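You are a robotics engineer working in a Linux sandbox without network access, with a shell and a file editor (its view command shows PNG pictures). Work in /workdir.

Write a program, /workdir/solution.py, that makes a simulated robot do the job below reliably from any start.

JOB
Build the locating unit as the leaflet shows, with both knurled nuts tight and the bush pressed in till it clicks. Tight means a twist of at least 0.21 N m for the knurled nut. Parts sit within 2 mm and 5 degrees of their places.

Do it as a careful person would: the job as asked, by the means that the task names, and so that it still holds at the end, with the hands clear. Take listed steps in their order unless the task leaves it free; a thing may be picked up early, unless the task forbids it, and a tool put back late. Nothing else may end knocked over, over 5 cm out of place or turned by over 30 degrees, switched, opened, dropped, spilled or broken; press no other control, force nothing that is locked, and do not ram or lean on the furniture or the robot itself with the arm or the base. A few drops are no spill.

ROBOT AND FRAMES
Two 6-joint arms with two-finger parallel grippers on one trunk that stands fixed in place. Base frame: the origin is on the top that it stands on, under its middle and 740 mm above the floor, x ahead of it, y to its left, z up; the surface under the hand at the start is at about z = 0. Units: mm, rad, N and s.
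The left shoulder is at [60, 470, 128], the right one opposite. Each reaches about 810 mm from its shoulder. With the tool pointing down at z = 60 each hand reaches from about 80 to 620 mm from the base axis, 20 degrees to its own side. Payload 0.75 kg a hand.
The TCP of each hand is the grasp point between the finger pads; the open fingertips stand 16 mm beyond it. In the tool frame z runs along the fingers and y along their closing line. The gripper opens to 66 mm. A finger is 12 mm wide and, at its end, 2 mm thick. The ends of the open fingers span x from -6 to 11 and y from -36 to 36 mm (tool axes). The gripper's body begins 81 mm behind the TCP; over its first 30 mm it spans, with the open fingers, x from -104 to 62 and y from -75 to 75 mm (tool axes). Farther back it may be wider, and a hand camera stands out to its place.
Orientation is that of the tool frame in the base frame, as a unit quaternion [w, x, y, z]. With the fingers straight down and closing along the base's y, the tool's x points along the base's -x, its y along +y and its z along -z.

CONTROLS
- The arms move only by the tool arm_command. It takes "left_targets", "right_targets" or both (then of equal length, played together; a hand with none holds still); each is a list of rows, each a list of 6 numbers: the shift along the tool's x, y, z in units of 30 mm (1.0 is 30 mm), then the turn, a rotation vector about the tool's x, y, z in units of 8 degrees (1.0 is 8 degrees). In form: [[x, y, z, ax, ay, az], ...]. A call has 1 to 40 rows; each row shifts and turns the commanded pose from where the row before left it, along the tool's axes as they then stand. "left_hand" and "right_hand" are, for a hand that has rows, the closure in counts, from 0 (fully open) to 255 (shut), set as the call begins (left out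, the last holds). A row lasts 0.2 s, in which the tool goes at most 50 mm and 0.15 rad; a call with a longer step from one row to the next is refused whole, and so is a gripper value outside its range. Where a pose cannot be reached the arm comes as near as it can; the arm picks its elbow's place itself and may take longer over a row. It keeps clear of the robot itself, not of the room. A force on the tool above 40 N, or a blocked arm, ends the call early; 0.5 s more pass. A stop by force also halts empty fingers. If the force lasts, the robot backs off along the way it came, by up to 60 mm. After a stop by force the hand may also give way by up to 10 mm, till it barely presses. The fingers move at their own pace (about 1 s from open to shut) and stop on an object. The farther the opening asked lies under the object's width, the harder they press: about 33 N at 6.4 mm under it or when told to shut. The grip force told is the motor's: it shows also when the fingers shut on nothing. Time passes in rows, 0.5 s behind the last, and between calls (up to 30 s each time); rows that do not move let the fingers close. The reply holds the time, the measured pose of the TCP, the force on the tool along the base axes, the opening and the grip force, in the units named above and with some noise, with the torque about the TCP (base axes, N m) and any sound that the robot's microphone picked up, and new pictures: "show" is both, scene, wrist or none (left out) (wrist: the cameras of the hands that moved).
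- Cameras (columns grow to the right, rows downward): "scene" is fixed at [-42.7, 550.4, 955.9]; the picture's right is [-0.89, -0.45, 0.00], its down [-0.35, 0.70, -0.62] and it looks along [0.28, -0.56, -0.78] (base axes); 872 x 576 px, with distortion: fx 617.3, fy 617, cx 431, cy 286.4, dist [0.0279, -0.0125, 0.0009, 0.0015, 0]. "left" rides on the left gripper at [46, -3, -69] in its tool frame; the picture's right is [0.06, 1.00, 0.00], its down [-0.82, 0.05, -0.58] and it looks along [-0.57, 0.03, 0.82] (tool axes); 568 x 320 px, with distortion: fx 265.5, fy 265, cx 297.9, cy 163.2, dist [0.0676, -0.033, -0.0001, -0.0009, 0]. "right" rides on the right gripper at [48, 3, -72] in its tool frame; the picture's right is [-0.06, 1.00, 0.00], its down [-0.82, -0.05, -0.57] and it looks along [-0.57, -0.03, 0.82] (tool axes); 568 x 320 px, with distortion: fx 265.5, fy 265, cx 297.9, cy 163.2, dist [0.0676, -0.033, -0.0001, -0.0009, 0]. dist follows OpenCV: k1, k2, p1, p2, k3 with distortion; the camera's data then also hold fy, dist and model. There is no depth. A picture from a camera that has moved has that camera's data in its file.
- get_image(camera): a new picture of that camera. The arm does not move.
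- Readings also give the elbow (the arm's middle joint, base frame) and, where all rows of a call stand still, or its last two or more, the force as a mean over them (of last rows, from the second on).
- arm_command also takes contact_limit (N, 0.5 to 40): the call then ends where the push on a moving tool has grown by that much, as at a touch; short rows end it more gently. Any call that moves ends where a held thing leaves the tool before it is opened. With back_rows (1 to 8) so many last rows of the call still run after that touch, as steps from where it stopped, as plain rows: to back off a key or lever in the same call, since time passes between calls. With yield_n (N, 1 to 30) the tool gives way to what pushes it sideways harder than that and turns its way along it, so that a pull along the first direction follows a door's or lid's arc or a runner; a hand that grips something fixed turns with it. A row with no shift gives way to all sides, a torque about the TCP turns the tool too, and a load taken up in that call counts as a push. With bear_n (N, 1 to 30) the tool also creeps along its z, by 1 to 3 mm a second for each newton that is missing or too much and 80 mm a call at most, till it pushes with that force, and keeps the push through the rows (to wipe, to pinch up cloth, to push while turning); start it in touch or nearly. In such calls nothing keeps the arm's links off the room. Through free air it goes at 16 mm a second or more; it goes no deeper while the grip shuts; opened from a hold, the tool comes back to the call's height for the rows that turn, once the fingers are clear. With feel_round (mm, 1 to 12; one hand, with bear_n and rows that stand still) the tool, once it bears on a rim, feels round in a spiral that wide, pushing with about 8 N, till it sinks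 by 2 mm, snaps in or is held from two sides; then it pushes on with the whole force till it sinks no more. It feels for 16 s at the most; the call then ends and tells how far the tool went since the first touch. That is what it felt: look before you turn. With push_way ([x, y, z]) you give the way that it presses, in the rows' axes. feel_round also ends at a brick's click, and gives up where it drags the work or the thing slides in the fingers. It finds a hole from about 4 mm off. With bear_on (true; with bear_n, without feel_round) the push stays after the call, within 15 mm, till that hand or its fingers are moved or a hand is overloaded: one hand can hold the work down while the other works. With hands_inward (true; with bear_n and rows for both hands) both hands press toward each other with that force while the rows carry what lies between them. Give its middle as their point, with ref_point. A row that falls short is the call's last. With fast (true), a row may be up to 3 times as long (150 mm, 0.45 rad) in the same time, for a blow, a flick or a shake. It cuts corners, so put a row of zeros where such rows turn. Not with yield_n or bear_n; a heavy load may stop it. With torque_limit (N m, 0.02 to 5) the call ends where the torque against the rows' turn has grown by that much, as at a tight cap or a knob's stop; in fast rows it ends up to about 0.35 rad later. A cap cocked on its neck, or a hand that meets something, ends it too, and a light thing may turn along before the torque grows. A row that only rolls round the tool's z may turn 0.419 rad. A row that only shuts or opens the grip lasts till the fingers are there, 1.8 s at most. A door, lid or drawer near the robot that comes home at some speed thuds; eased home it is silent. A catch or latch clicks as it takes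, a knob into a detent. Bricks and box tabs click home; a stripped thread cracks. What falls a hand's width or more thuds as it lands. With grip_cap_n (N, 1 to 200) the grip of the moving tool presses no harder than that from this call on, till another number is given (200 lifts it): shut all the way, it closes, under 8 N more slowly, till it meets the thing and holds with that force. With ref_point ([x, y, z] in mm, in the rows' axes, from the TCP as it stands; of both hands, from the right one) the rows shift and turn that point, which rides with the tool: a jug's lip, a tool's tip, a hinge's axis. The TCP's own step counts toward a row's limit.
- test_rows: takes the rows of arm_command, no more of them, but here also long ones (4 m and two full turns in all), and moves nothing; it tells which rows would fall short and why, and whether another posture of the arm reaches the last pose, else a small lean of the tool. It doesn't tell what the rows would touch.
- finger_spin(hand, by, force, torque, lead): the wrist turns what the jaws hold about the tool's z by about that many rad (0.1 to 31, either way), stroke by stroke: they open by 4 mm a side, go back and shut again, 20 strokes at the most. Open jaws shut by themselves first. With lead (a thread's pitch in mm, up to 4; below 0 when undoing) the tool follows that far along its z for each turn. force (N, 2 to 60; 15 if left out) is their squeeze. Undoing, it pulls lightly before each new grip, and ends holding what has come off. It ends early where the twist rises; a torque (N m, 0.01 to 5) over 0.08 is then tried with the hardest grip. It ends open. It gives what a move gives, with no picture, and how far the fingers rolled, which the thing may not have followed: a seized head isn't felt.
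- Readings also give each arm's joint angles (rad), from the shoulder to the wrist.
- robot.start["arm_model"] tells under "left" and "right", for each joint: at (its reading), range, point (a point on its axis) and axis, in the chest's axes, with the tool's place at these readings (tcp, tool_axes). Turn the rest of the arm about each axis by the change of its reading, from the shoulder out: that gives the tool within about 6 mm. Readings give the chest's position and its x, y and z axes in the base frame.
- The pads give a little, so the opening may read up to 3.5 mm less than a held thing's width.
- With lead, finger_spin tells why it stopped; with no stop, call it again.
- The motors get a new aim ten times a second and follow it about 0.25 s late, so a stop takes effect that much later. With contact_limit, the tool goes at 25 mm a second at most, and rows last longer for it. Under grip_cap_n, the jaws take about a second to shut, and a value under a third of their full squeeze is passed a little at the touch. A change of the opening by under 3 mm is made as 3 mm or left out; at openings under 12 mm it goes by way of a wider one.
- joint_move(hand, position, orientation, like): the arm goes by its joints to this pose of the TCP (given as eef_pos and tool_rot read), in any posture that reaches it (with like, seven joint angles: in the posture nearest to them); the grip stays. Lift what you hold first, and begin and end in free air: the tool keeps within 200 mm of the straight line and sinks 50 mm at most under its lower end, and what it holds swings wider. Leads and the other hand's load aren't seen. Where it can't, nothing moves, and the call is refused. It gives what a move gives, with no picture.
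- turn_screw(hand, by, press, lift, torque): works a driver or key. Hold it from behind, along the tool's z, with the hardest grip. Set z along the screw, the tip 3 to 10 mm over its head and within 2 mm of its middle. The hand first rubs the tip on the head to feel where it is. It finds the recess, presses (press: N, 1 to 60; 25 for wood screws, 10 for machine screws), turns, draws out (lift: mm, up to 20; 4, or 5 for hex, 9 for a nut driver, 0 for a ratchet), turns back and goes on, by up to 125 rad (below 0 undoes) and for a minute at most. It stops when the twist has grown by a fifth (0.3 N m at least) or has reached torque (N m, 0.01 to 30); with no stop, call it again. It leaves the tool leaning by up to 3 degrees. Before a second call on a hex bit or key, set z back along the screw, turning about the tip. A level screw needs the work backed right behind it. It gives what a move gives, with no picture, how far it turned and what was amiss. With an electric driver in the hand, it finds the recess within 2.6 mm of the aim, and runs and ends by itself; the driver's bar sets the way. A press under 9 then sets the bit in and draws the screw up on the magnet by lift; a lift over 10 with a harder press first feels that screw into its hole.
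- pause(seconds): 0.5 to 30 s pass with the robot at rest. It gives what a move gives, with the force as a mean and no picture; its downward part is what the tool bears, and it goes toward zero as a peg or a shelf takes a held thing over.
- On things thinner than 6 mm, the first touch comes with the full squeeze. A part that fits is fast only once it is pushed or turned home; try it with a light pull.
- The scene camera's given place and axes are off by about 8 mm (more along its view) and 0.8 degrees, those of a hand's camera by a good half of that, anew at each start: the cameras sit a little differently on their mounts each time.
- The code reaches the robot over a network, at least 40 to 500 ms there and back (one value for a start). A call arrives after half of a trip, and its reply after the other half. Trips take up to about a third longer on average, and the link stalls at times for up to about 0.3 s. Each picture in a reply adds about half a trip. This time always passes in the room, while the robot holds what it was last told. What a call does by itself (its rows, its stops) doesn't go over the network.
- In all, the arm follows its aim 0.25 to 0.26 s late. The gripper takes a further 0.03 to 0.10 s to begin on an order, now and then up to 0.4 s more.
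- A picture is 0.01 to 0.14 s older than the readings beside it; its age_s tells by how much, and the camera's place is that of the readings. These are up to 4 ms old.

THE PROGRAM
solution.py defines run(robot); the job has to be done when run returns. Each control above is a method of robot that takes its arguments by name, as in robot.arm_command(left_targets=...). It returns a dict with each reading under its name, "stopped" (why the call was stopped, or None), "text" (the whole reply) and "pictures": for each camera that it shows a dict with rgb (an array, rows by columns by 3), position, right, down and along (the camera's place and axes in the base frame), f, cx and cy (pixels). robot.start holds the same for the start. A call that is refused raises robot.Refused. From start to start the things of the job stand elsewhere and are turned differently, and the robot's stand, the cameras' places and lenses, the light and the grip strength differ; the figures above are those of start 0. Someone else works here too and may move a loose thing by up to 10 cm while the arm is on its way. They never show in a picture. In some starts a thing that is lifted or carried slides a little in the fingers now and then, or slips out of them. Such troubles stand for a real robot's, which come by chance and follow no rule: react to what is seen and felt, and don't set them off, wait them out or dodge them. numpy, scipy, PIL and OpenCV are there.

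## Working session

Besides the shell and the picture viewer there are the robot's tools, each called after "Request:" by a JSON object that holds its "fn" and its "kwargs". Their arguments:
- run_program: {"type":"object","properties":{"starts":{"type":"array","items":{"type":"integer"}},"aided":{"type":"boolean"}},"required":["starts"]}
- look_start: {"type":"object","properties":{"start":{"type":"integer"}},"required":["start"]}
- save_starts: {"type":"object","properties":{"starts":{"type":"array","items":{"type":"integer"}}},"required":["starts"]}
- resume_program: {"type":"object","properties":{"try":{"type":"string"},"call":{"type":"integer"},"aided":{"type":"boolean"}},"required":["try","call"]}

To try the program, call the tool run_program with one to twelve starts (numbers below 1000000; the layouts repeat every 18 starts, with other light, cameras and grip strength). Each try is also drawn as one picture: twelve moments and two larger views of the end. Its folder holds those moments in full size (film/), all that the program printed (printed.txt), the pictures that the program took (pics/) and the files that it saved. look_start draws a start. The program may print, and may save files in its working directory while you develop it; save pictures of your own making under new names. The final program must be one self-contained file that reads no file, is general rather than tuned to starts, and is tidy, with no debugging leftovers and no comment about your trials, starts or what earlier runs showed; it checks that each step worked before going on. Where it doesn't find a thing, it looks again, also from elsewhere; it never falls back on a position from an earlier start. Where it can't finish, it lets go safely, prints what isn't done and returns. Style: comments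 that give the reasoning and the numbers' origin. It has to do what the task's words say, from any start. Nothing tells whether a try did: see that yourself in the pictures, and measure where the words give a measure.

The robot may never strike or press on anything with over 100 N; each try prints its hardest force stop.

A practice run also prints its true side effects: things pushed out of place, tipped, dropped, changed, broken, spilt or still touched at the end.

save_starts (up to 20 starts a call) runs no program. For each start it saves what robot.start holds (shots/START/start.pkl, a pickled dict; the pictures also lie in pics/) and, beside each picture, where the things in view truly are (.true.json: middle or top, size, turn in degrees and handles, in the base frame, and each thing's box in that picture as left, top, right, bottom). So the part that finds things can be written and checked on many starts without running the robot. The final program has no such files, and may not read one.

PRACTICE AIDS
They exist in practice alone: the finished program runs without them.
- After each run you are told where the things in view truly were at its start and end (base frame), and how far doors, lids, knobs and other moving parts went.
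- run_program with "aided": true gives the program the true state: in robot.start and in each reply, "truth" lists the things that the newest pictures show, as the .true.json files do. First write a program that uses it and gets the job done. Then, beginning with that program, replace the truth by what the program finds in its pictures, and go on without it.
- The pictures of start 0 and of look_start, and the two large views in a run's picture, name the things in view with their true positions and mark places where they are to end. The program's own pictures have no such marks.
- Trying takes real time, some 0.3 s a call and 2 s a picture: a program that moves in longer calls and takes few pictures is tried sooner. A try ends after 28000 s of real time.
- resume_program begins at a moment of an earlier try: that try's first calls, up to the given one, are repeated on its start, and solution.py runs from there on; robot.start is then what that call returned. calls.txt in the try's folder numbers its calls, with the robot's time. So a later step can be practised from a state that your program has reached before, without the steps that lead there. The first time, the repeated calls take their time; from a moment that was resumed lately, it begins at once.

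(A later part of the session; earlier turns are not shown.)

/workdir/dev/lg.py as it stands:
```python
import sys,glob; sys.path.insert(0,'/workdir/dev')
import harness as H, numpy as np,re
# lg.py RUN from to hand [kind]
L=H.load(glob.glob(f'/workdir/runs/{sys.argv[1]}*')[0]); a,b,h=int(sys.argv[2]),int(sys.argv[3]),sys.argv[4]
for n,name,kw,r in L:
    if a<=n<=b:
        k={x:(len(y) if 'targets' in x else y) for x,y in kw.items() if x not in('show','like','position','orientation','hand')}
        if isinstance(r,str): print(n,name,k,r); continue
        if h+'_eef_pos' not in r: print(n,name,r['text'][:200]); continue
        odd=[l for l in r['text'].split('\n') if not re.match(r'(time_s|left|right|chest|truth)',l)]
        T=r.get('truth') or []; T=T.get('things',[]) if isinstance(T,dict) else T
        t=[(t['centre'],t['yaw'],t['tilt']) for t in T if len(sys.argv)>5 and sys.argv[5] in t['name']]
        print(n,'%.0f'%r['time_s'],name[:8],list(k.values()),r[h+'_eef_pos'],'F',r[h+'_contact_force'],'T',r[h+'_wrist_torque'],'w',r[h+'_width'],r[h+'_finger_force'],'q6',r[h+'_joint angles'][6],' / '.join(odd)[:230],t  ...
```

Request:
{"fn": "run_program", "kwargs": {"starts": [18,19,22,23,24,25,26,27,28,30,31,32], "aided": true}}

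```text
start 18: the program ran to its end; ended at 1266 s after 507 calls; force stops 0; side effects: none; picture: runs/017_start18/film.png
truly, at the start (base frame, mm): riser block middle [175.0, -102.0, 15.0], turned 165.0 degrees; blue shim middle [306.0, 351.0, 23.0], turned -60.0 degrees; red shim middle [177.0, 276.0, 22.0], turned -60.0 degrees; pin retainer middle [317.0, 150.0, 7.0], turned -163.0 degrees; dowel middle [442.0, -228.0, 38.0], turned 101.0 degrees; thick washer middle [477.0, -409.0, 36.0], turned 101.0 degrees; dowel middle [454.0, -287.0, 38.0], turned 101.0 degrees; thick washer middle [404.0, -424.0, 36.0], turned 101.0 degrees; rest ring middle [205.0, -12.0, 6.0], turned 122.0 degrees; bullet nose pin middle [317.0, -226.0, 37.0], turned 113.0 degrees; knurled nut middle [367.0, -232.0, 32.0], turned 101.0 degrees; knurled nut middle [379.0, -296.0, 32.0], turned 101.0 degrees; pin bush middle [391.0, -360.0, 31.0], turned 101.0 degrees; parts board middle [419.0, -319.0, 19.0], turned -79.0 degrees; green shim middle [242.0, 313.0, 22.0], turned -60.0 degrees; shim rest middle [242.0, 313.0, 10.0], turned -60.0 degrees
truly, at the end (base frame, mm): riser block middle [340.0, -50.0, 39.0], turned -90.0 degrees; blue shim middle [340.0, -50.0, 57.0], turned -90.0 degrees; red shim middle [340.0, -50.0, 60.0], turned 90.0 degrees; pin retainer middle [340.0, -50.0, 69.0], turned -90.0 degrees; dowel middle [340.0, -76.0, 37.0], turned -10.0 degrees; thick washer middle [340.0, -98.0, 78.0], turned 151.0 degrees; dowel middle [340.0, -24.0, 37.0], turned 161.0 degrees; thick washer middle [340.0, -2.0, 78.0], turned 11.0 degrees; rest ring middle [340.0, -49.0, 86.0], turned 102.0 degrees; bullet nose pin middle [340.0, -50.0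, 102.0], turned 124.0 degrees; knurled nut middle [340.0, -2.0, 90.0], turned -23.0 degrees; knurled nut middle [340.0, -98.0, 90.0], turned -28.0 degrees; shim rest middle [242.0, 314.0, 10.0], turned -60.0 degrees; parts board middle [419.0, -319.0, 19.0], turned -79.0 degrees
[46] prepared at 209 s []
[116] FORCED DROP blue shim row 23 of 27 at [339.4, -47.4, 140.1] [([442.0, -55.0, 3.0], 75.0, 180, [0.0, 5.0])]
[116] blue shim: the left arm was stopped: forced drop
[124] blue shim: it is not on its seat
[504] ALL DONE at 1256 s
[507] cpu 54 s

start 19: the program ran to its end; ended at 436 s after 117 calls; force stops 0; side effects: none; picture: runs/017_start19/film.png
truly, at the start (base frame, mm): riser block middle [91.0, 143.0, 15.0], turned 129.0 degrees; blue shim middle [354.0, 496.0, 23.0], turned -79.0 degrees; red shim middle [207.0, 468.0, 22.0], turned -79.0 degrees; pin retainer middle [328.0, 305.0, 7.0], turned 101.0 degrees; dowel middle [406.0, -72.0, 38.0], turned 92.0 degrees; thick washer middle [412.0, -257.0, 36.0], turned 92.0 degrees; dowel middle [408.0, -132.0, 38.0], turned 92.0 degrees; thick washer middle [337.0, -260.0, 36.0], turned 92.0 degrees; rest ring middle [450.0, -369.0, 6.0], turned 89.0 degrees; bullet nose pin middle [121.0, 34.0, 37.0], turned -101.0 degrees; knurled nut middle [331.0, -65.0, 32.0], turned 92.0 degrees; knurled nut middle [333.0, -130.0, 32.0], turned 92.0 degrees; pin bush middle [335.0, -195.0, 31.0], turned 92.0 degrees; parts board middle [369.0, -158.0, 19.0], turned -88.0 degrees; green shim middle [281.0, 482.0, 22.0], turned -79.0 degrees; shim rest middle [281.0, 482.0, 10.0], turned -79.0 degrees
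truly, at the end (base frame, mm): riser block middle [91.0, 143.0, 15.0], turned 129.0 degrees; blue shim middle [354.0, 496.0, 23.0], turned -79.0 degrees; red shim middle [207.0, 468.0, 22.0], turned -79.0 degrees; pin retainer middle [328.0, 305.0, 7.0], turned 101.0 degrees; dowel middle [444.0, 108.0, 6.0], turned 147.0 degrees; thick washer middle [412.0, -257.0, 36.0], turned 92.0 degrees; dowel middle [408.0, -132.0, 38.0], turned 92.0 degrees; thick washer middle [337.0, -260.0, 36.0], turned 92.0 degrees; rest ring middle [450.0, -369.0, 6.0], turned 89.0 degrees; bullet nose pin middle [121.0, 34.0, 37.0], turned -101.0 degrees; knurled nut middle [331.0, -65.0, 32.0], turned 92.0 degrees; knurled nut middle [333.0, -130.0, 32.0], turned 92.0 degrees; pin bush middle [335.0, -195.0, 31.0], turned 92.0 degrees; green shim middle [281.0, 482.0, 22.0], turned -79.0 degrees; shim rest middle [281.0, 482.0, 10.0], turned -79.0 degrees
[50] prepared at 226 s []
[96] dowel: it does not go in
[103] dowel: it is not where it was
[114] STOPPED a dowel was not found
[117] cpu 38 s

start 22: the program ran to its end; ended at 1154 s after 231 calls; force stops 0; side effects: none; picture: runs/017_start22/film.png
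truly, at the start (base frame, mm): riser block middle [125.0, 180.0, 15.0], turned -95.0 degrees; blue shim middle [405.0, 439.0, 23.0], turned -90.0 degrees; red shim middle [255.0, 439.0, 22.0], turned -90.0 degrees; pin retainer middle [357.0, 266.0, 7.0], turned -46.0 degrees; dowel middle [250.0, -156.0, 38.0], turned 99.0 degrees; thick washer middle [279.0, -339.0, 36.0], turned 99.0 degrees; dowel middle [259.0, -215.0, 38.0], turned 99.0 degrees; thick washer middle [205.0, -350.0, 36.0], turned 99.0 degrees; rest ring middle [128.0, 25.0, 6.0], turned 78.0 degrees; bullet nose pin middle [310.0, -58.0, 37.0], turned -101.0 degrees; knurled nut middle [174.0, -158.0, 32.0], turned 99.0 degrees; knurled nut middle [184.0, -222.0, 32.0], turned 99.0 degrees; pin bush middle [195.0, -286.0, 31.0], turned 99.0 degrees; parts board middle [224.0, -246.0, 19.0], turned -81.0 degrees; leaflet middle [544.0, 97.0, 133.0], turned -92.0 degrees; folding rule middle [590.0, -400.0, 17.0], turned -84.0 degrees
truly, at the end (base frame, mm): riser block middle [125.0, 180.0, 15.0], turned -95.0 degrees; blue shim middle [405.0, 439.0, 23.0], turned -90.0 degrees; red shim middle [255.0, 439.0, 22.0], turned -90.0 degrees; pin retainer middle [357.0, 266.0, 7.0], turned -46.0 degrees; dowel middle [240.0, 76.0, 37.0], turned -24.0 degrees; thick washer middle [279.0, -339.0, 36.0], turned 99.0 degrees; dowel middle [432.0, -47.0, 6.0], turned -6.0 degrees; thick washer middle [205.0, -350.0, 36.0], turned 99.0 degrees; rest ring middle [128.0, 25.0, 6.0], turned 78.0 degrees; bullet nose pin middle [310.0, -58.0, 37.0], turned -101.0 degrees; knurled nut middle [174.0, -158.0, 32.0], turned 99.0 degrees; knurled nut middle [184.0, -222.0, 32.0], turned 99.0 degrees; pin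 bush middle [195.0, -286.0, 31.0], turned 99.0 degrees; green shim middle [330.0, 439.0, 22.0], turned -90.0 degrees; shim rest middle [330.0, 439.0, 10.0], turned -90.0 degrees
[60] prepared at 294 s []
[88] FORCED DROP dowel row 25 of 30 at [235.4, 26.6, 134.7] [([240.0, 76.0, 37.0], -24.0, 0, [4.0, 69.0]), ([434.0, -47.0, 6.0], -7.0, 90, [-2.0, 14.0])]
[88] dowel: the right arm was stopped: forced drop
[95] dowel: it is not on its seat
[146] dowel: the fingers have not closed on it
[164] dowel: no hand can take it as it seems to lie
[172] dowel: no hand can take it as it seems to lie
[180] dowel: no hand can take it as it seems to lie
[188] dowel: no hand can take it as it seems to lie
[196] dowel: no hand can take it as it seems to lie
[204] dowel: no hand can take it as it seems to lie
[212] dowel: no hand can take it as it seems to lie
[220] dowel: no hand can take it as it seems to lie
[228] dowel: no hand can take it as it seems to lie
[228] STOPPED the dowel could not be fitted
[231] cpu 220 s

start 23: the program ran to its end; ended at 1224 s after 308 calls; force stops 2, the hardest at 40 N; side effects: none; picture: runs/017_start23/film.png
truly, at the start (base frame, mm): riser block middle [422.0, 148.0, 15.0], turned -103.0 degrees; blue shim middle [427.0, 370.0, 23.0], turned -113.0 degrees; red shim middle [289.0, 429.0, 22.0], turned -113.0 degrees; pin retainer middle [191.0, 259.0, 7.0], turned -164.0 degrees; dowel middle [327.0, -129.0, 38.0], turned 95.0 degrees; thick washer middle [342.0, -314.0, 36.0], turned 95.0 degrees; dowel middle [332.0, -189.0, 38.0], turned 95.0 degrees; thick washer middle [267.0, -320.0, 36.0], turned 95.0 degrees; rest ring middle [149.0, 171.0, 6.0], turned 74.0 degrees; bullet nose pin middle [205.0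, -178.0, 37.0], turned 104.0 degrees; knurled nut middle [252.0, -125.0, 32.0], turned 95.0 degrees; knurled nut middle [257.0, -190.0, 32.0], turned 95.0 degrees; pin bush middle [262.0, -255.0, 31.0], turned 95.0 degrees; parts board middle [294.0, -217.0, 19.0], turned -85.0 degrees; leaflet middle [573.0, 28.0, 133.0], turned -90.0 degrees; green shim middle [358.0, 399.0, 22.0], turned -113.0 degrees
truly, at the end (base frame, mm): riser block middle [422.0, 148.0, 15.0], turned -103.0 degrees; blue shim middle [425.0, 372.0, 23.0], turned -113.0 degrees; red shim middle [315.0, 420.0, 22.0], turned -110.0 degrees; pin retainer middle [191.0, 259.0, 7.0], turned -164.0 degrees; dowel middle [148.0, 96.0, 6.0], turned 60.0 degrees; thick washer middle [342.0, -314.0, 36.0], turned 95.0 degrees; dowel middle [146.0, 60.0, 6.0], turned 104.0 degrees; thick washer middle [267.0, -320.0, 36.0], turned 95.0 degrees; rest ring middle [149.0, 171.0, 6.0], turned 74.0 degrees; bullet nose pin middle [205.0, -178.0, 37.0], turned 104.0 degrees; knurled nut middle [252.0, -125.0, 32.0], turned 95.0 degrees; knurled nut middle [257.0, -190.0, 32.0], turned 95.0 degrees; pin bush middle [262.0, -255.0, 31.0], turned 95.0 degrees; green shim middle [357.0, 402.0, 22.0], turned -113.0 degrees; shim rest middle [356.0, 402.0, 10.0], turned -113.0 degrees
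[54] prepared at 248 s []
[95] dowel: it does not go in
[103] dowel: it is not where it was
[114] dowel: the fingers have not closed on it
[187] dowel: it does not go in
[195] dowel: it is not where it was
[212] dowel: it is not where it was
[224] dowel: it is not where it was
[250] dowel: the left arm was stopped: stopped in row 14 (left hand): the force on the tool passed its limit at 40 N (the readings are from after the stop); the commanded pose is now the measured one
[262] dowel: the left arm was stopped: stopped in row 14 (left hand): the force on the tool passed its limit at 40 N (the readings are from after the stop); the commanded pose is now the measured one
[282] dowel: the fingers have not closed on it
[305] STOPPED a dowel was not found
[308] cpu 218 s

start 24: the program ran to its end; ended at 1222 s after 454 calls; force stops 0; side effects: none; picture: runs/017_start24/film.png
truly, at the start (base frame, mm): riser block middle [414.0, 297.0, 15.0], turned 159.0 degrees; blue shim middle [528.0, 429.0, 23.0], turned -92.0 degrees; red shim middle [378.0, 435.0, 22.0], turned -92.0 degrees; pin retainer middle [188.0, -77.0, 7.0], turned 116.0 degrees; dowel middle [394.0, -111.0, 38.0], turned 93.0 degrees; thick washer middle [402.0, -295.0, 36.0], turned 93.0 degrees; dowel middle [397.0, -171.0, 38.0], turned 93.0 degrees; thick washer middle [328.0, -299.0, 36.0], turned 93.0 degrees; rest ring middle [171.0, -212.0, 6.0], turned -179.0 degrees; bullet nose pin middle [470.0, -102.0, 37.0], turned -72.0 degrees; knurled nut middle [318.0, -104.0, 32.0], turned 93.0 degrees; knurled nut middle [322.0, -169.0, 32.0], turned 93.0 degrees; pin bush middle [325.0, -234.0, 31.0], turned 93.0 degrees; parts board middle [358.0, -197.0, 19.0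], turned -87.0 degrees; leaflet middle [632.0, 3.0, 133.0], turned -86.0 degrees; green shim middle [453.0, 432.0, 22.0], turned -92.0 degrees
truly, at the end (base frame, mm): riser block middle [340.0, 50.0, 39.0], turned 90.0 degrees; blue shim middle [340.0, 50.0, 57.0], turned 90.0 degrees; red shim middle [340.0, 50.0, 60.0], turned 90.0 degrees; pin retainer middle [340.0, 50.0, 69.0], turned 90.0 degrees; dowel middle [340.0, 24.0, 37.0], turned -47.0 degrees; thick washer middle [340.0, 98.0, 78.0], turned -36.0 degrees; dowel middle [340.0, 76.0, 37.0], turned -35.0 degrees; thick washer middle [340.0, 2.0, 78.0], turned -19.0 degrees; rest ring middle [340.0, 50.0, 86.0], turned 61.0 degrees; bullet nose pin middle [340.0, 50.0, 102.0], turned 98.0 degrees; knurled nut middle [340.0, 98.0, 90.0], turned -23.0 degrees; knurled nut middle [340.0, 2.0, 90.0], turned -42.0 degrees; green shim middle [453.0, 432.0, 22.0], turned -92.0 degrees; shim rest middle [453.0, 432.0, 10.0], turned -92.0 degrees
[55] prepared at 244 s []
[425] pin: it does not go in
[451] ALL DONE at 1212 s
[454] cpu 53 s

start 25: the program ran to its end; ended at 1294 s after 262 calls; force stops 0; side effects: none; picture: runs/017_start25/film.png
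truly, at the start (base frame, mm): riser block middle [225.0, 150.0, 15.0], turned 11.0 degrees; blue shim middle [347.0, 271.0, 23.0], turned -97.0 degrees; red shim middle [198.0, 288.0, 22.0], turned -97.0 degrees; pin retainer middle [448.0, 136.0, 7.0], turned -116.0 degrees; dowel middle [491.0, -212.0, 38.0], turned 89.0 degrees; thick washer middle [487.0, -397.0, 36.0], turned 89.0 degrees; dowel middle [489.0, -272.0, 38.0], turned 89.0 degrees; thick washer middle [412.0, -396.0, 36.0], turned 89.0 degrees; rest ring middle [120.0, 10.0, 6.0], turned 57.0 degrees; bullet nose pin middle [405.0, -117.0, 37.0], turned 10.0 degrees; knurled nut middle [416.0, -201.0, 32.0], turned 89.0 degrees; knurled nut middle [415.0, -266.0, 32.0], turned 89.0 degrees; pin bush middle [413.0, -331.0, 31.0], turned 89.0 degrees; parts board middle [449.0, -296.0, 19.0], turned -91.0 degrees; green shim middle [272.0, 280.0, 22.0], turned -97.0 degrees; shim rest middle [272.0, 280.0, 10.0], turned -97.0 degrees
truly, at the end (base frame, mm): riser block middle [225.0, 150.0, 15.0], turned 11.0 degrees; blue shim middle [347.0, 271.0, 23.0], turned -97.0 degrees; red shim middle [198.0, 288.0, 22.0], turned -97.0 degrees; pin retainer middle [448.0, 136.0, 7.0], turned -116.0 degrees; dowel middle [340.0, -24.0, 37.0], turned 139.0 degrees; thick washer middle [487.0, -397.0, 36.0], turned 89.0 degrees; dowel middle [451.0, -80.0, 6.0], turned -87.0 degrees; thick washer middle [412.0, -396.0, 36.0], turned 89.0 degrees; rest ring middle [120.0, 10.0, 6.0], turned 57.0 degrees; bullet nose pin middle [405.0, -117.0, 37.0], turned 10.0 degrees; knurled nut middle [416.0, -201.0, 32.0], turned 89.0 degrees; knurled nut middle [415.0, -266.0, 32.0], turned 89.0 degrees; pin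 bush middle [413.0, -331.0, 31.0], turned 89.0 degrees; green shim middle [272.0, 280.0, 22.0], turned -97.0 degrees; shim rest middle [272.0, 280.0, 10.0], turned -97.0 degrees
[47] prepared at 213 s []
[77] FORCED DROP dowel row 22 of 29 at [344.6, -81.7, 172.0] [([340.0, -24.0, 37.0], 139.0, 0, [4.0, 69.0]), ([433.0, -91.0, 6.0], -99.0, 90, [-2.0, 15.0])]
[77] dowel: the right arm was stopped: forced drop
[85] dowel: it is not on its seat
[105] dowel: no hand can take it as it seems to lie
[114] dowel: it is not where it was
[124] dowel: it is not where it was
[157] dowel: it is not where it was
[166] dowel: it is not where it was
[173] dowel: it is not where it was
[195] dowel: it is not where it was
[233] dowel: it is not where it was
[253] FORCED DROP dowel row 2 of 29 at [448.5, -101.5, 115.8] [([340.0, -24.0, 37.0], 139.0, 0, [4.0, 69.0]), ([451.0, -80.0, 6.0], -87.0, 90, [-2.0, 14.0])]
[253] dowel: the right arm was stopped: forced drop
[259] dowel: no hand can take it as it seems to lie
[259] STOPPED the dowel could not be fitted
[262] cpu 305 s

start 26: the program ran to its end; ended at 7411 s after 5717 calls; force stops 0; side effects: none; picture: runs/017_start26/film.png
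truly, at the start (base frame, mm): riser block middle [182.0, -8.0, 15.0], turned -15.0 degrees; blue shim middle [332.0, 285.0, 23.0], turned -113.0 degrees; red shim middle [194.0, 343.0, 22.0], turned -113.0 degrees; pin retainer middle [222.0, 119.0, 7.0], turned -165.0 degrees; dowel middle [416.0, -290.0, 38.0], turned 82.0 degrees; thick washer middle [391.0, -474.0, 36.0], turned 82.0 degrees; dowel middle [408.0, -350.0, 38.0], turned 82.0 degrees; thick washer middle [317.0, -464.0, 36.0], turned 82.0 degrees; rest ring middle [220.0, -120.0, 6.0], turned -2.0 degrees; bullet nose pin middle [496.0, -288.0, 37.0], turned -62.0 degrees; knurled nut middle [343.0, -270.0, 32.0], turned 82.0 degrees; knurled nut middle [334.0, -335.0, 32.0], turned 82.0 degrees; pin bush middle [325.0, -399.0, 31.0], turned 82.0 degrees; parts board middle [365.0, -369.0, 19.0], turned -98.0 degrees; green shim middle [263.0, 314.0, 22.0], turned -113.0 degrees; shim rest middle [263.0, 314.0, 10.0], turned -113.0 degrees
truly, at the end (base frame, mm): riser block middle [340.0, -50.0, 39.0], turned 90.0 degrees; blue shim middle [340.0, -50.0, 57.0], turned 90.0 degrees; red shim middle [340.0, -50.0, 61.0], turned 89.0 degrees; pin retainer middle [340.0, -50.0, 69.0], turned -91.0 degrees; dowel middle [340.0, -24.0, 37.0], turned 124.0 degrees; dowel middle [340.0, -76.0, 37.0], turned -79.0 degrees; thick washer middle [340.0, -1.0, 78.0], turned 139.0 degrees; rest ring middle [220.0, -120.0, 6.0], turned -2.0 degrees; bullet nose pin middle [496.0, -288.0, 37.0], turned -62.0 degrees; knurled nut middle [340.0, -98.0, 90.0], turned 137.0 degrees; knurled nut middle [340.0, -2.0, 90.0], turned -36.0 degrees; pin bush middle [326.0, -399.0, 31.0], turned 82.0 degrees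; parts board middle [365.0, -369.0, 19.0], turned -98.0 degrees; green shim middle [263.0, 314.0, 22.0], turned -113.0 degrees; shim rest middle [263.0, 314.0, 10.0], turned -113.0 degrees
[64] prepared at 305 s []
[96] FORCED DROP dowel row 11 of 29 at [405.4, -223.2, 175.4] [([340.0, -24.0, 37.0], 132.0, 0, [4.0, 69.0]), ([412.0, -252.0, 55.0], 32.0, 0, [22.0, 87.0])]
[96] dowel: the right arm was stopped: forced drop
[210] FORCED DROP washer row 3 of 20 at [390.2, -373.7, 136.8] [([390.0, -412.0, 24.0], 83.0, 0, [22.0, 26.0]), ([317.0, -464.0, 36.0], 82.0, 0, [34.0, 38.0])]
[210] washer: the right arm was stopped: forced drop
[328] FORCED DROP nut row 19 of 25 at [341.8, -106.5, 140.5] [([429.0, -160.0, 10.0], 180.0, 180, [0.0, 20.0]), ([340.0, -2.0, 90.0], -40.0, 0, [80.0, 100.0])]
[328] nut: the right arm was stopped: forced drop
[366] nut: the fingers have lost it
[960] nut: it does not get tight
[1554] nut: it does not get tight
[2148] nut: it does not get tight
[2742] nut: it does not get tight
[3337] nut: it does not get tight
[3931] nut: it does not get tight
[4525] nut: it does not get tight
[5119] nut: it does not get tight
[5713] nut: it does not get tight
[5713] STOPPED the nut could not be fitted
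[5717] cpu 116 s

start 27: the program ran to its end; ended at 1913 s after 661 calls; force stops 1, the hardest at 40 N; side effects: none; picture: runs/017_start27/film.png
truly, at the start (base frame, mm): riser block middle [50.0, 217.0, 15.0], turned 48.0 degrees; blue shim middle [371.0, 452.0, 23.0], turned -113.0 degrees; red shim middle [233.0, 511.0, 22.0], turned -113.0 degrees; pin retainer middle [234.0, 309.0, 7.0], turned 128.0 degrees; dowel middle [263.0, -80.0, 38.0], turned 94.0 degrees; thick washer middle [275.0, -264.0, 36.0], turned 94.0 degrees; dowel middle [267.0, -140.0, 38.0], turned 94.0 degrees; thick washer middle [200.0, -269.0, 36.0], turned 94.0 degrees; rest ring middle [362.0, -294.0, 6.0], turned -65.0 degrees; bullet nose pin middle [9.0, -85.0, 37.0], turned -129.0 degrees; knurled nut middle [188.0, -75.0, 32.0], turned 94.0 degrees; knurled nut middle [192.0, -140.0, 32.0], turned 94.0 degrees; pin bush middle [196.0, -204.0, 31.0], turned 94.0 degrees; leaflet middle [485.0, 57.0, 133.0], turned -86.0 degrees; parts board middle [229.0, -167.0, 19.0], turned -86.0 degrees; green shim middle [302.0, 482.0, 22.0], turned -113.0 degrees
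truly, at the end (base frame, mm): riser block middle [190.0, 100.0, 39.0], turned 90.0 degrees; blue shim middle [190.0, 100.0, 57.0], turned 90.0 degrees; red shim middle [190.0, 100.0, 60.0], turned 90.0 degrees; pin retainer middle [190.0, 99.0, 69.0], turned 90.0 degrees; dowel middle [190.0, 126.0, 37.0], turned 102.0 degrees; thick washer middle [190.0, 52.0, 78.0], turned -15.0 degrees; dowel middle [190.0, 74.0, 37.0], turned -46.0 degrees; thick washer middle [190.0, 148.0, 78.0], turned -47.0 degrees; rest ring middle [190.0, 99.0, 86.0], turned -163.0 degrees; bullet nose pin middle [190.0, 100.0, 102.0], turned 84.0 degrees; knurled nut middle [190.0, 52.0, 90.0], turned -81.0 degrees; knurled nut middle [190.0, 148.0, 90.0], turned -75.0 degrees; green shim middle [302.0, 482.0, 22.0], turned -113.0 degrees; shim rest middle [302.0, 482.0, 10.0], turned -113.0 degrees; calculator middle [520.0, 570.0, 10.0], turned -78.0 degrees; dust mask middle [510.0, -770.0, 32.0], turned -75.0 degrees
[64] prepared at 316 s []
[470] pin: it does not go in
[516] pin: it does not go in
[565] pin: it does not go in
[572] pin: it is not where it was
[580] pin: the left arm was stopped: stopped in row 4 (left hand): the force on the tool passed its limit at 40 N (the readings are from after the stop); the commanded pose is now the measured one
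[620] pin: it does not go in
[658] ALL DONE at 1904 s
[661] cpu 106 s

start 28: the program ran to its end; ended at 1370 s after 441 calls; force stops 0; side effects: none; picture: runs/017_start28/film.png
truly, at the start (base frame, mm): riser block middle [130.0, 194.0, 15.0], turned 124.0 degrees; blue shim middle [417.0, 475.0, 23.0], turned -64.0 degrees; red shim middle [282.0, 408.0, 22.0], turned -64.0 degrees; pin retainer middle [282.0, 242.0, 7.0], turned -34.0 degrees; dowel middle [247.0, -136.0, 38.0], turned 81.0 degrees; thick washer middle [216.0, -318.0, 36.0], turned 81.0 degrees; dowel middle [237.0, -195.0, 38.0], turned 81.0 degrees; thick washer middle [142.0, -306.0, 36.0], turned 81.0 degrees; rest ring middle [-3.0, 117.0, 6.0], turned 91.0 degrees; bullet nose pin middle [413.0, -307.0, 37.0], turned -23.0 degrees; knurled nut middle [175.0, -114.0, 32.0], turned 81.0 degrees; knurled nut middle [164.0, -178.0, 32.0], turned 81.0 degrees; pin bush middle [153.0, -242.0, 31.0], turned 81.0 degrees; parts board middle [193.0, -213.0, 19.0], turned -99.0 degrees; leaflet middle [553.0, -46.0, 133.0], turned -93.0 degrees; folding rule middle [590.0, -400.0, 17.0], turned -84.0 degrees
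truly, at the end (base frame, mm): riser block middle [240.0, 50.0, 39.0], turned 90.0 degrees; blue shim middle [240.0, 50.0, 57.0], turned -90.0 degrees; red shim middle [240.0, 50.0, 60.0], turned -90.0 degrees; pin retainer middle [241.0, 50.0, 69.0], turned -90.0 degrees; thick washer middle [240.0, 98.0, 78.0], turned -67.0 degrees; thick washer middle [240.0, 2.0, 78.0], turned 88.0 degrees; rest ring middle [-3.0, 117.0, 6.0], turned 91.0 degrees; bullet nose pin middle [413.0, -307.0, 37.0], turned -23.0 degrees; knurled nut middle [240.0, 2.0, 90.0], turned -76.0 degrees; knurled nut middle [240.0, 98.0, 90.0], turned 105.0 degrees; pin bush middle [241.0, 50.0, 72.0], turned 101.0 degrees; green shim middle [350.0, 441.0, 22.0], turned -64.0 degrees; shim rest middle [350.0, 441.0, 10.0], turned -64.0 degrees; calculator middle [570.0, 520.0, 10.0], turned -78.0 degrees
[64] prepared at 315 s []
[103] riser: it is not where it was
[383] ring: it is not where it was
[388] ring: it is not where it was
[393] ring: it is not where it was
[398] ring: it is not where it was
[403] ring: it is not where it was
[408] ring: it is not where it was
[413] ring: it is not where it was
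[418] ring: it is not where it was
[423] ring: it is not where it was
[428] ring: it is not where it was
[433] ring: it is not where it was
[438] ring: it is not where it was
[438] STOPPED the ring could not be fitted
[441] cpu 190 s

start 30: the program ran to its end; ended at 713 s after 140 calls; force stops 0; side effects: none; picture: runs/017_start30/film.png
truly, at the start (base frame, mm): riser block middle [151.0, 67.0, 15.0], turned 171.0 degrees; blue shim middle [460.0, 380.0, 23.0], turned -105.0 degrees; red shim middle [316.0, 420.0, 22.0], turned -105.0 degrees; pin retainer middle [105.0, 252.0, 7.0], turned 36.0 degrees; dowel middle [309.0, -153.0, 38.0], turned 110.0 degrees; thick washer middle [372.0, -327.0, 36.0], turned 110.0 degrees; dowel middle [330.0, -209.0, 38.0], turned 110.0 degrees; thick washer middle [301.0, -352.0, 36.0], turned 110.0 degrees; rest ring middle [431.0, -23.0, 6.0], turned -112.0 degrees; bullet nose pin middle [507.0, -243.0, 37.0], turned 125.0 degrees; knurled nut middle [235.0, -169.0, 32.0], turned 110.0 degrees; knurled nut middle [257.0, -230.0, 32.0], turned 110.0 degrees; pin bush middle [279.0, -291.0, 31.0], turned 110.0 degrees; parts board middle [300.0, -246.0, 19.0], turned -70.0 degrees; leaflet middle [602.0, 79.0, 133.0], turned -96.0 degrees
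truly, at the end (base frame, mm): riser block middle [151.0, 67.0, 15.0], turned 171.0 degrees; blue shim middle [460.0, 380.0, 23.0], turned -105.0 degrees; red shim middle [316.0, 420.0, 22.0], turned -105.0 degrees; pin retainer middle [105.0, 252.0, 7.0], turned 36.0 degrees; dowel middle [180.0, -20.0, 6.0], turned 149.0 degrees; thick washer middle [372.0, -327.0, 36.0], turned 110.0 degrees; dowel middle [330.0, -209.0, 38.0], turned 110.0 degrees; thick washer middle [301.0, -352.0, 36.0], turned 110.0 degrees; rest ring middle [431.0, -23.0, 6.0], turned -112.0 degrees; bullet nose pin middle [507.0, -243.0, 37.0], turned 125.0 degrees; knurled nut middle [235.0, -169.0, 32.0], turned 110.0 degrees; knurled nut middle [257.0, -230.0, 32.0], turned 110.0 degrees; pin bush middle [279.0, -291.0, 31.0], turned 110.0 degrees; green shim middle [388.0, 400.0, 22.0], turned -105.0 degrees; shim rest middle [388.0, 400.0, 10.0], turned -105.0 degrees
[49] prepared at 223 s []
[61] FORCED DROP dowel row 22 of 32 at [331.4, 17.2, 189.7] [([326.0, -12.0, 57.0], -15.0, 0, [24.0, 89.0]), ([330.0, -209.0, 38.0], 110.0, 0, [5.0, 70.0])]
[61] dowel: the right arm was stopped: forced drop
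[78] FORCED DROP dowel row 11 of 27 at [304.9, 92.9, 222.7] [([180.0, -20.0, 6.0], 149.0, 90, [-2.0, 14.0]), ([330.0, -209.0, 38.0], 110.0, 0, [5.0, 70.0])]
[78] dowel: the left arm was stopped: forced drop
[137] STOPPED a dowel was not found
[140] cpu 124 s

start 31: the program ran to its end; ended at 713 s after 140 calls; force stops 0; side effects: none; picture: runs/017_start31/film.png
truly, at the start (base frame, mm): riser block middle [254.0, -111.0, 15.0], turned -71.0 degrees; blue shim middle [313.0, 308.0, 23.0], turned -84.0 degrees; red shim middle [164.0, 292.0, 22.0], turned -84.0 degrees; pin retainer middle [418.0, 113.0, 7.0], turned 113.0 degrees; dowel middle [425.0, -243.0, 38.0], turned 90.0 degrees; thick washer middle [426.0, -428.0, 36.0], turned 90.0 degrees; dowel middle [425.0, -303.0, 38.0], turned 90.0 degrees; thick washer middle [351.0, -428.0, 36.0], turned 90.0 degrees; rest ring middle [548.0, -342.0, 6.0], turned 135.0 degrees; bullet nose pin middle [171.0, -232.0, 37.0], turned -140.0 degrees; knurled nut middle [350.0, -233.0, 32.0], turned 90.0 degrees; knurled nut middle [350.0, -298.0, 32.0], turned 90.0 degrees; pin bush middle [351.0, -363.0, 31.0], turned 90.0 degrees; parts board middle [385.0, -328.0, 19.0], turned -90.0 degrees; green shim middle [239.0, 300.0, 22.0], turned -84.0 degrees; shim rest middle [239.0, 300.0, 10.0], turned -84.0 degrees
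truly, at the end (base frame, mm): riser block middle [254.0, -111.0, 15.0], turned -71.0 degrees; blue shim middle [313.0, 308.0, 23.0], turned -84.0 degrees; red shim middle [164.0, 292.0, 22.0], turned -84.0 degrees; pin retainer middle [418.0, 113.0, 7.0], turned 113.0 degrees; dowel middle [340.0, -24.0, 37.0], turned 136.0 degrees; thick washer middle [426.0, -428.0, 36.0], turned 90.0 degrees; dowel middle [391.0, -162.0, 6.0], turned -124.0 degrees; thick washer middle [351.0, -428.0, 36.0], turned 90.0 degrees; rest ring middle [548.0, -342.0, 6.0], turned 135.0 degrees; bullet nose pin middle [171.0, -232.0, 37.0], turned -140.0 degrees; knurled nut middle [349.0, -234.0, 32.0], turned 90.0 degrees; knurled nut middle [350.0, -298.0, 32.0], turned 90.0 degrees; pin bush middle [351.0, -363.0, 31.0], turned 90.0 degrees; parts board middle [385.0, -328.0, 19.0], turned -90.0 degrees; green shim middle [239.0, 300.0, 22.0], turned -84.0 degrees; shim rest middle [239.0, 300.0, 10.0], turned -84.0 degrees
[52] prepared at 246 s []
[82] FORCED DROP dowel row 15 of 28 at [385.4, -140.6, 174.1] [([340.0, -24.0, 37.0], 136.0, 0, [4.0, 69.0]), ([391.0, -162.0, 6.0], -124.0, 90, [-1.0, 14.0])]
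[82] dowel: the right arm was stopped: forced drop
[137] STOPPED a dowel was not found
[140] cpu 137 s

start 32: the program ran to its end; ended at 1240 s after 407 calls; force stops 0; side effects: none; picture: runs/017_start32/film.png
truly, at the start (base frame, mm): riser block middle [303.0, 259.0, 15.0], turned -172.0 degrees; blue shim middle [374.0, 411.0, 23.0], turned -118.0 degrees; red shim middle [241.0, 481.0, 22.0], turned -118.0 degrees; pin retainer middle [377.0, 27.0, 7.0], turned 73.0 degrees; dowel middle [378.0, -157.0, 38.0], turned 86.0 degrees; thick washer middle [364.0, -342.0, 36.0], turned 86.0 degrees; dowel middle [373.0, -217.0, 38.0], turned 86.0 degrees; thick washer middle [289.0, -336.0, 36.0], turned 86.0 degrees; rest ring middle [125.0, -186.0, 6.0], turned -59.0 degrees; bullet nose pin middle [175.0, -72.0, 37.0], turned -133.0 degrees; knurled nut middle [304.0, -142.0, 32.0], turned 86.0 degrees; knurled nut middle [299.0, -206.0, 32.0], turned 86.0 degrees; pin bush middle [294.0, -271.0, 31.0], turned 86.0 degrees; parts board middle [332.0, -239.0, 19.0], turned -94.0 degrees; leaflet middle [533.0, 68.0, 133.0], turned -91.0 degrees; green shim middle [307.0, 446.0, 22.0], turned -118.0 degrees
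truly, at the end (base frame, mm): riser block middle [240.0, 50.0, 39.0], turned 90.0 degrees; blue shim middle [241.0, 50.0, 57.0], turned 90.0 degrees; red shim middle [241.0, 50.0, 60.0], turned 90.0 degrees; pin retainer middle [240.0, 50.0, 69.0], turned 90.0 degrees; dowel middle [240.0, 24.0, 37.0], turned 125.0 degrees; thick washer middle [240.0, 98.0, 78.0], turned -33.0 degrees; thick washer middle [240.0, 3.0, 78.0], turned 125.0 degrees; rest ring middle [240.0, 50.0, 86.0], turned -128.0 degrees; bullet nose pin middle [240.0, 50.0, 102.0], turned 148.0 degrees; knurled nut middle [240.0, 98.0, 90.0], turned -136.0 degrees; knurled nut middle [240.0, 2.0, 90.0], turned -30.0 degrees; pin bush middle [240.0, 50.0, 72.0], turned -37.0 degrees; green shim middle [307.0, 446.0, 22.0], turned -118.0 degrees; shim rest middle [307.0, 446.0, 10.0], turned -118.0 degrees
[49] prepared at 253 s []
[218] nut: it is not where it was
[404] ALL DONE at 1228 s
[407] cpu 54 s
```

```bash
cd /workdir; export OMP_NUM_THREADS=1 OPENBLAS_NUM_THREADS=1; export PYTHONPATH=$PYTHONPATH:/workdir/dev; sed -n '/prepared/,/does not go in/p' runs/017_start19/verbose.txt | cut -c1-130 | head -34; grep -B3 prepared runs/017_start19/verbose.txt | cut -c1-400;  python dev/lg.py 017_start19 54 68 right "dowel" | cut -c1-190
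```

```text
[50 226s] prepared at 226 s []
[50 226s] == checkpoint dowel
[50 226s]   dowel: left arm, lean -30, cost 2.5, shift 0.0 
[58 250s]     held part unseen q 0.00 0.00 c 0.00 seen 0.00
[59 257s]     held part unseen q 0.00 0.85 c 0.00 seen 0.00
[60 260s]     SLID [ 0.1   0.36 -1.05  0.04 -0.04 -0.  ] rims 0.00 -> 1.00
[60 260s]     over the seat, off by [ 1.55  3.17 -0.75] mm [ 2.31 -2.28 -0.02] deg
[61 263s]     held part unseen q 0.36 0.61 c 0.63 seen 0.90
[61 263s]     over the seat, off by [ 1.06 -0.45  0.32] mm [-0.17  0.11  0.16] deg
[62 266s]     over the seat, off by [-0.24  0.61 -0.66] mm [0.23 0.08 0.04] deg
[63 268s]     lowered to 19.0, lag 4.61, off [-0.19  1.1 ] [2.2, -4.7, 13.3]
[64 271s]     wiggled, lag 4.74
[65 274s]     wiggled, lag 4.69
[66 276s]     lowered to 9.0, lag 12.99, off [2.34 1.08] [6.1, -10.8, 20.6]
[67 278s]     wiggled, lag 12.96
[68 281s]     wiggled, lag 12.52
[69 282s]     SLID [-0.36  0.14  1.97  0.02  0.18 -0.  ] rims 0.00 -> 0.71
[69 282s]     end: part at [-7.3   1.86 20.64  0.03  0.16 -0.  ]
[71 290s]     over the seat, off by [ 0.52 -0.03  0.47] mm [ 0.37 -0.46  0.14] deg
[72 292s]     lowered to 19.0, lag 4.84, off [ 0.18 -0.  ] [5.5, -10.2, 16.2]
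[73 295s]     wiggled, lag 5.05
[74 298s]     wiggled, lag 5.05
[75 299s]     end: part at [ 0.68  0.95 20.41  0.01 -0.01 -0.01]
[77 304s]     over the seat, off by [-0.31  1.15  1.84] mm [-0.11  0.06 -0.01] deg
[78 307s]     over the seat, off by [0.19 0.75 0.21] mm [ 0.17 -0.01 -0.23] deg
[79 309s]     lowered to 19.0, lag 4.47, off [-0.5   0.12] [8.8, -11.2, 19.3]
[80 312s]     wiggled, lag 4.70
[81 315s]     wiggled, lag 4.58
[82 316s]     lowered to 9.0, lag 10.87, off [1.56 0.1 ] [5.7, -8.1, 21.1]
[83 319s]     wiggled, lag 10.82
[84 322s]     wiggled, lag 10.73
[85 323s]     SLID [ 0.5   0.26  3.57 -0.    0.04  0.  ] rims 0.00 -> 1.00
[85 323s]     end: part at [ 1.03  0.52 19.78  0.01  0.02  0.  ]
[87 329s]     over the seat, off by [ 1.54 -2.16  0.13] mm [-0.95 -2.14  0.11] deg
[50 226s]   base@341,105,-0 | leaflet -18,12,0 | board 3,6,-0 | nut 3,6,-0 | bush 3,5,0 | washer 4,5,0 | dowel 3,5,0 | dowel 3,5,0 | washer 4,6,0 | nut 2,5,0 | riser 1,3,-0 | retainer -1,5,-0 | pin 1,3,-0 | green shim -2,5,0 | blue shim -3,6,-0 | ring 5,6,-0 | red shim -2,4,0 MISSING []
[50 226s]   left [-0.1  0.   0.1  2.1  0.4  0.1] [ 38.7  -3.  -62.3]
[50 226s]   right [-1.  -0.3  0.3  4.3 -2.   1.5] [ 47.7   1.7 -63.2]
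[50 226s] prepared at 226 s []
54 243 arm_comm [4] [260.6, -587.7, 330.9] F [2.6, 0.0, 1.5] T [0.0, -0.06, 0.02] w 65.9 0.2 q6 -0.028  [([406.0, -72.0, 38.0], 92.0, 0), ([408.0, -132.0, 38.0], 92.0, 0)]
55 244 arm_comm [1, 255] [260.6, -587.7, 331.0] F [2.8, -0.1, 0.8] T [-0.02, -0.07, 0.02] w 65.9 0.0 q6 -0.028  [([407.0, -72.0, 37.0], 92.0, 0), ([408.0, -132.0, 38.0], 92.0, 0)]
56 245 arm_comm [1] [260.5, -587.7, 331.1] F [3.0, -1.7, 0.8] T [0.05, -0.05, 0.03] w 65.9 0.0 q6 -0.028  [([407.0, -72.0, 37.0], 92.0, 0), ([408.0, -132.0, 38.0], 92.0, 0)]
57 248 arm_comm [10] [260.4, -587.6, 331.2] F [2.4, -0.5, 0.0] T [-0.02, -0.03, 0.03] w 65.9 0.0 q6 -0.028  [([406.0, -73.0, 62.0], 91.0, 0), ([408.0, -132.0, 38.0], 92.0, 0)]
58 250 arm_comm [5] [260.3, -587.6, 331.3] F [2.4, -1.0, -0.5] T [0.05, -0.01, 0.01] w 65.9 0.1 q6 -0.028  [([407.0, -73.0, 82.0], 91.0, 0), ([408.0, -132.0, 38.0], 92.0, 0)]
59 257 arm_comm [30] [260.3, -587.7, 331.6] F [2.2, -1.4, -0.1] T [-0.01, -0.03, 0.0] w 65.9 0.0 q6 -0.028  [([341.0, 124.0, 91.0], -139.0, 0), ([408.0, -132.0, 38.0], 92.0, 0)]
60 260 arm_comm [11] [260.2, -587.7, 331.7] F [1.0, -0.9, 0.8] T [0.02, -0.02, 0.01] w 65.9 0.1 q6 -0.028  [([341.0, 128.0, 60.0], -139.0, 1), ([408.0, -132.0, 38.0], 92.0, 0)]
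61 263 arm_comm [11] [260.1, -587.7, 331.8] F [1.7, -1.5, 0.1] T [0.02, -0.01, 0.03] w 65.9 0.0 q6 -0.028  [([338.0, 127.0, 61.0], -139.0, 4), ([408.0, -132.0, 38.0], 92.0, 0)]
62 266 arm_comm [11] [260.0, -587.6, 331.9] F [1.8, -0.2, 0.4] T [0.0, -0.01, 0.01] w 65.9 0.1 q6 -0.028  [([339.0, 128.0, 60.0], -139.0, 4), ([408.0, -132.0, 38.0], 92.0, 0)]
63 268 arm_comm [5] [260.0, -587.6, 331.9] F [1.8, -0.6, 0.3] T [0.01, 0.0, 0.0] w 65.9 0.0 q6 -0.028  [([339.0, 128.0, 56.0], -139.0, 4), ([408.0, -132.0, 38.0], 92.0, 0)]
64 271 arm_comm [11] [259.9, -587.6, 332.0] F [1.6, 0.2, 0.5] T [0.0, -0.02, 0.01] w 65.9 0.0 q6 -0.028  [([339.0, 128.0, 56.0], -139.0, 3), ([408.0, -132.0, 38.0], 92.0, 0)]
65 274 arm_comm [11] [259.9, -587.6, 332.1] F [1.4, -1.5, 0.2] T [0.0, 0.01, -0.03] w 65.9 0.0 q6 -0.028  [([339.0, 128.0, 56.0], -140.0, 4), ([408.0, -132.0, 38.0], 92.0, 0)]
66 276 arm_comm [5] [259.8, -587.6, 332.1] F [0.5, 0.0, 0.5] T [-0.01, 0.0, -0.01] w 65.9 0.0 q6 -0.028  [([339.0, 127.0, 56.0], -140.0, 6), ([408.0, -132.0, 38.0], 92.0, 0)]
67 278 arm_comm [11] [259.6, -587.5, 332.2] F [1.6, -0.4, 0.5] T [0.03, -0.01, -0.01] w 65.9 0.0 q6 -0.028  [([339.0, 127.0, 56.0], -141.0, 6), ([408.0, -132.0, 38.0], 92.0, 0)]
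68 281 arm_comm [11] [259.5, -587.4, 332.2] F [2.1, -0.8, 0.0] T [-0.03, 0.02, 0.03] w 65.9 0.1 q6 -0.028  [([339.0, 127.0, 56.0], -141.0, 7), ([408.0, -132.0, 38.0], 92.0, 0)]
```

```bash
cd /workdir; export OMP_NUM_THREADS=1 OPENBLAS_NUM_THREADS=1; export PYTHONPATH=$PYTHONPATH:/workdir/dev
cat dev/ovs.py; grep -E "  (dowel|pin):|SLID|unseen|not go" runs/017_start{23,24,27}/verbose.txt | cut -c10-130 | head -70; python dev/ovs.py 017 19:58:300,150,860,600 19:59:300,150,860,600 19:60:300,150,860,600 19:62:300,150,860,600 19:69:300,150,860,600 19:75:300,150,860,600  s=1 c=3
```

```text
import sys,glob; sys.path.insert(0,'/workdir/dev')
from dbg import *
# ovs.py RUN start:n start:n ... [s=scale] [c=cols] [crop=x0,y0,x1,y1 in picture px]
o=dict(a.split('=') for a in sys.argv if '=' in a); A=[a for a in sys.argv[1:] if '=' not in a]; ims=[]
for a in A[1:]:
    st,n,*cr=a.split(':'); im=cv2.imread(f'/workdir/runs/{A[0]}_start{st}/ov/{int(n):04d}.jpg')[:,:,::-1]
    if cr or 'crop' in o:
        x0,y0,x1,y1=[2*int(x) for x in (cr[0] if cr else o['crop']).split(',')]; im=im[y0:y1,x0:x1]
    im=im.copy(); im[:30,:150]//=3; cv2.putText(im,f'{st}:{n}',(4,24),0,.8,(255,255,0),2)
    s=float(o.get('s',.6)); ims.append(cv2.resize(im,None,fx=s,fy=s,interpolation=cv2.INTER_AREA if s<1 else cv2.INTER_CUBIC))
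montage(ims,int(o.get('c',2)),'/workdir/tmp/a.png')
start23/verbose.txt:[54 248s]   dowel: right arm, lean -25, cost 2.4, shift 0.0 
start23/verbose.txt:[63 274s]     held part unseen q 0.00 0.00 c 0.00 seen 0.00
start23/verbose.txt:[64 282s]     held part unseen q 0.00 0.90 c 0.00 seen 0.00
start23/verbose.txt:[65 285s]     SLID [-0.8  -0.32 -0.24 -0.02  0.13 -0.  ] rims 0.00 -> 0.79
start23/verbose.txt:[71 300s]     held part unseen q 0.43 0.90 c 0.11 seen 0.41
start23/verbose.txt:[73 306s]     held part unseen q 0.29 0.77 c 0.16 seen 0.36
start23/verbose.txt:[79 320s]     SLID [-0.09 -0.55 -0.54 -0.04  0.01  0.  ] rims 0.50 -> 1.00
start23/verbose.txt:[81 326s]     held part unseen q 0.49 0.67 c 0.17 seen 0.44
start23/verbose.txt:[86 338s]     held part unseen q 0.48 0.88 c 0.24 seen 0.47
start23/verbose.txt:[88 343s]     held part unseen q 0.50 0.86 c 0.18 seen 0.42
start23/verbose.txt:[89 346s]     held part unseen q 0.33 0.80 c 0.12 seen 0.42
start23/verbose.txt:[94 358s]     held part unseen q 0.39 0.71 c 0.24 seen 0.44
start23/verbose.txt:[95 360s] dowel: it does not go in
start23/verbose.txt:[97 368s]     held part unseen q 0.23 0.54 c 0.14 seen 0.44
start23/verbose.txt:[101 376s]   dowel: left arm, lean -5, cost 1.5, shift 0.0 
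start23/verbose.txt:[107 403s]   dowel: left arm, lean -90, cost 1.5, shift 0.0 by way of the top
start23/verbose.txt:[145 616s]   dowel: left arm, lean -35, cost 3.1, shift 0.0 
start23/verbose.txt:[154 645s]     SLID [-2.06  0.26 -2.33  0.02  0.2   0.  ] rims 0.53 -> 1.00
start23/verbose.txt:[161 662s]     SLID [-0.25  0.12  3.57 -0.    0.05  0.  ] rims 0.00 -> 0.93
start23/verbose.txt:[171 687s]     SLID [-1.2   0.11  2.25  0.    0.04 -0.  ] rims 0.50 -> 1.00
start23/verbose.txt:[178 703s]     held part unseen q 0.35 0.79 c 0.04 seen 0.20
start23/verbose.txt:[186 722s]     SLID [ 1.37  0.11  3.51  0.   -0.09  0.  ] rims 0.38 -> 0.78
start23/verbose.txt:[187 726s] dowel: it does not go in
start23/verbose.txt:[189 733s]     SLID [-1.22  0.16  0.65  0.    0.06  0.  ] rims 0.00 -> 0.83
start23/verbose.txt:[193 741s]   dowel: left arm, lean -5, cost 1.6, shift 0.0 
start23/verbose.txt:[210 835s]   dowel: left arm, lean 90, cost 0.8, shift 0.0 by way of the top
start23/verbose.txt:[222 867s]   dowel: left arm, lean -90, cost 2.6, shift 0.0 by way of the top
start23/verbose.txt:[247 995s]   dowel: left arm, lean -90, cost 2.5, shift 0.0 by way of the top
start23/verbose.txt:[259 1016s]   dowel: left arm, lean 90, cost 2.6, shift 0.0 by way of the top
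start23/verbose.txt:[275 1042s]   dowel: left arm, lean -90, cost 3.9, shift 0.0 by way of the top
start24/verbose.txt:[55 244s]   dowel: right arm, lean -20, cost 1.8, shift 0.0 
start24/verbose.txt:[65 274s]     held part unseen q 0.39 0.87 c 0.80 seen 0.39
start24/verbose.txt:[70 283s]     SLID [ 0.57  1.24  1.74 -0.01 -0.11 -0.  ] rims 0.00 -> 0.73
start24/verbose.txt:[72 289s]     SLID [-1.07 -1.07 -0.94  0.02  0.07 -0.  ] rims 0.00 -> 0.73
start24/verbose.txt:[77 297s]     held part unseen q 0.00 0.00 c 0.00 seen 0.00
start24/verbose.txt:[79 302s]   dowel: right arm, lean -10, cost 1.0, shift 0.0 
start24/verbose.txt:[94 341s]     held part unseen q 0.00 0.00 c 0.00 seen 0.00
start24/verbose.txt:[390 1059s]   pin: right arm, lean -20, cost 2.1, shift 0.0 
start24/verbose.txt:[425 1148s] pin: it does not go in
start24/verbose.txt:[431 1161s]   pin: left arm, lean 0, cost 0.7, shift 0.0 
start27/verbose.txt:[64 316s]   dowel: left arm, lean -15, cost 2.4, shift 0.0 
start27/verbose.txt:[79 361s]     SLID [ 2.04 -0.03 -1.37  0.   -0.18 -0.  ] rims 0.00 -> 1.00
start27/verbose.txt:[82 371s]     SLID [-2.26  0.77  0.42  0.02  0.13  0.  ] rims 0.00 -> 0.93
start27/verbose.txt:[88 384s]     held part unseen q 0.00 0.00 c 0.00 seen 0.00
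start27/verbose.txt:[90 388s]   dowel: right arm, lean -10, cost 2.3, shift 0.0 
start27/verbose.txt:[99 417s]     SLID [-0.02  0.11 -2.17  0.02  0.12 -0.  ] rims 0.65 -> 1.00
start27/verbose.txt:[100 424s]     SLID [ 0.74 -0.33  0.44 -0.02 -0.1  -0.  ] rims 0.46 -> 0.80
start27/verbose.txt:[422 1256s]   pin: right arm, lean -50, cost 6.8, shift 0.0 
start27/verbose.txt:[439 1298s]     SLID [-5.43 -0.35 -3.59 -0.01  0.09  0.  ] rims 0.55 -> 0.94
start27/verbose.txt:[441 1305s]     SLID [ 5.06  0.3   3.94 -0.   -0.12 -0.  ] rims 0.54 -> 0.88
start27/verbose.txt:[470 1384s] pin: it does not go in
start27/verbose.txt:[476 1396s]   pin: left arm, lean 0, cost 0.7, shift 0.0 
start27/verbose.txt:[493 1445s]     SLID [-0.28  0.04  0.91 -0.01  0.08  0.  ] rims 0.20 -> 0.76
start27/verbose.txt:[500 1463s]     SLID [ 0.23 -0.    0.16 -0.    0.1   0.  ] rims 0.18 -> 0.84
start27/verbose.txt:[508 1484s]     SLID [0.17 0.01 0.36 0.   0.13 0.  ] rims 0.14 -> 0.84
start27/verbose.txt:[516 1506s] pin: it does not go in
start27/verbose.txt:[522 1519s]   pin: left arm, lean 0, cost 0.8, shift 0.0 
start27/verbose.txt:[537 1554s]     held part unseen q 0.35 0.82 c 0.51 seen 0.64
start27/verbose.txt:[539 1560s]     SLID [ 0.15 -0.06  0.2   0.01  0.05 -0.  ] rims 0.15 -> 0.86
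start27/verbose.txt:[547 1580s]     SLID [ 0.25 -0.05  2.1   0.01  0.17 -0.  ] rims 0.45 -> 0.91
start27/verbose.txt:[553 1596s]     SLID [ 0.5  -0.02  0.02  0.    0.07 -0.  ] rims 0.41 -> 0.80
start27/verbose.txt:[564 1625s]     SLID [ 2.03 -0.02  0.38  0.01  0.3   0.  ] rims 0.23 -> 0.75
start27/verbose.txt:[565 1632s] pin: it does not go in
start27/verbose.txt:[571 1645s]   pin: left arm, lean 0, cost 0.8, shift 0.0 
start27/verbose.txt:[576 1665s]   pin: left arm, lean -65, cost 5.6, shift 0.0 
start27/verbose.txt:[583 1687s]   pin: left arm, lean -65, cost 7.1, shift 0.0 
start27/verbose.txt:[620 1782s] pin: it does not go in
start27/verbose.txt:[629 1827s]   pin: left arm, lean -65, cost 5.9, shift 0.0 
start27/verbose.txt:[656 1900s]     SLID [-0.02  0.02  0.38  0.01 -0.05  0.  ] rims 0.56 -> 0.88
```

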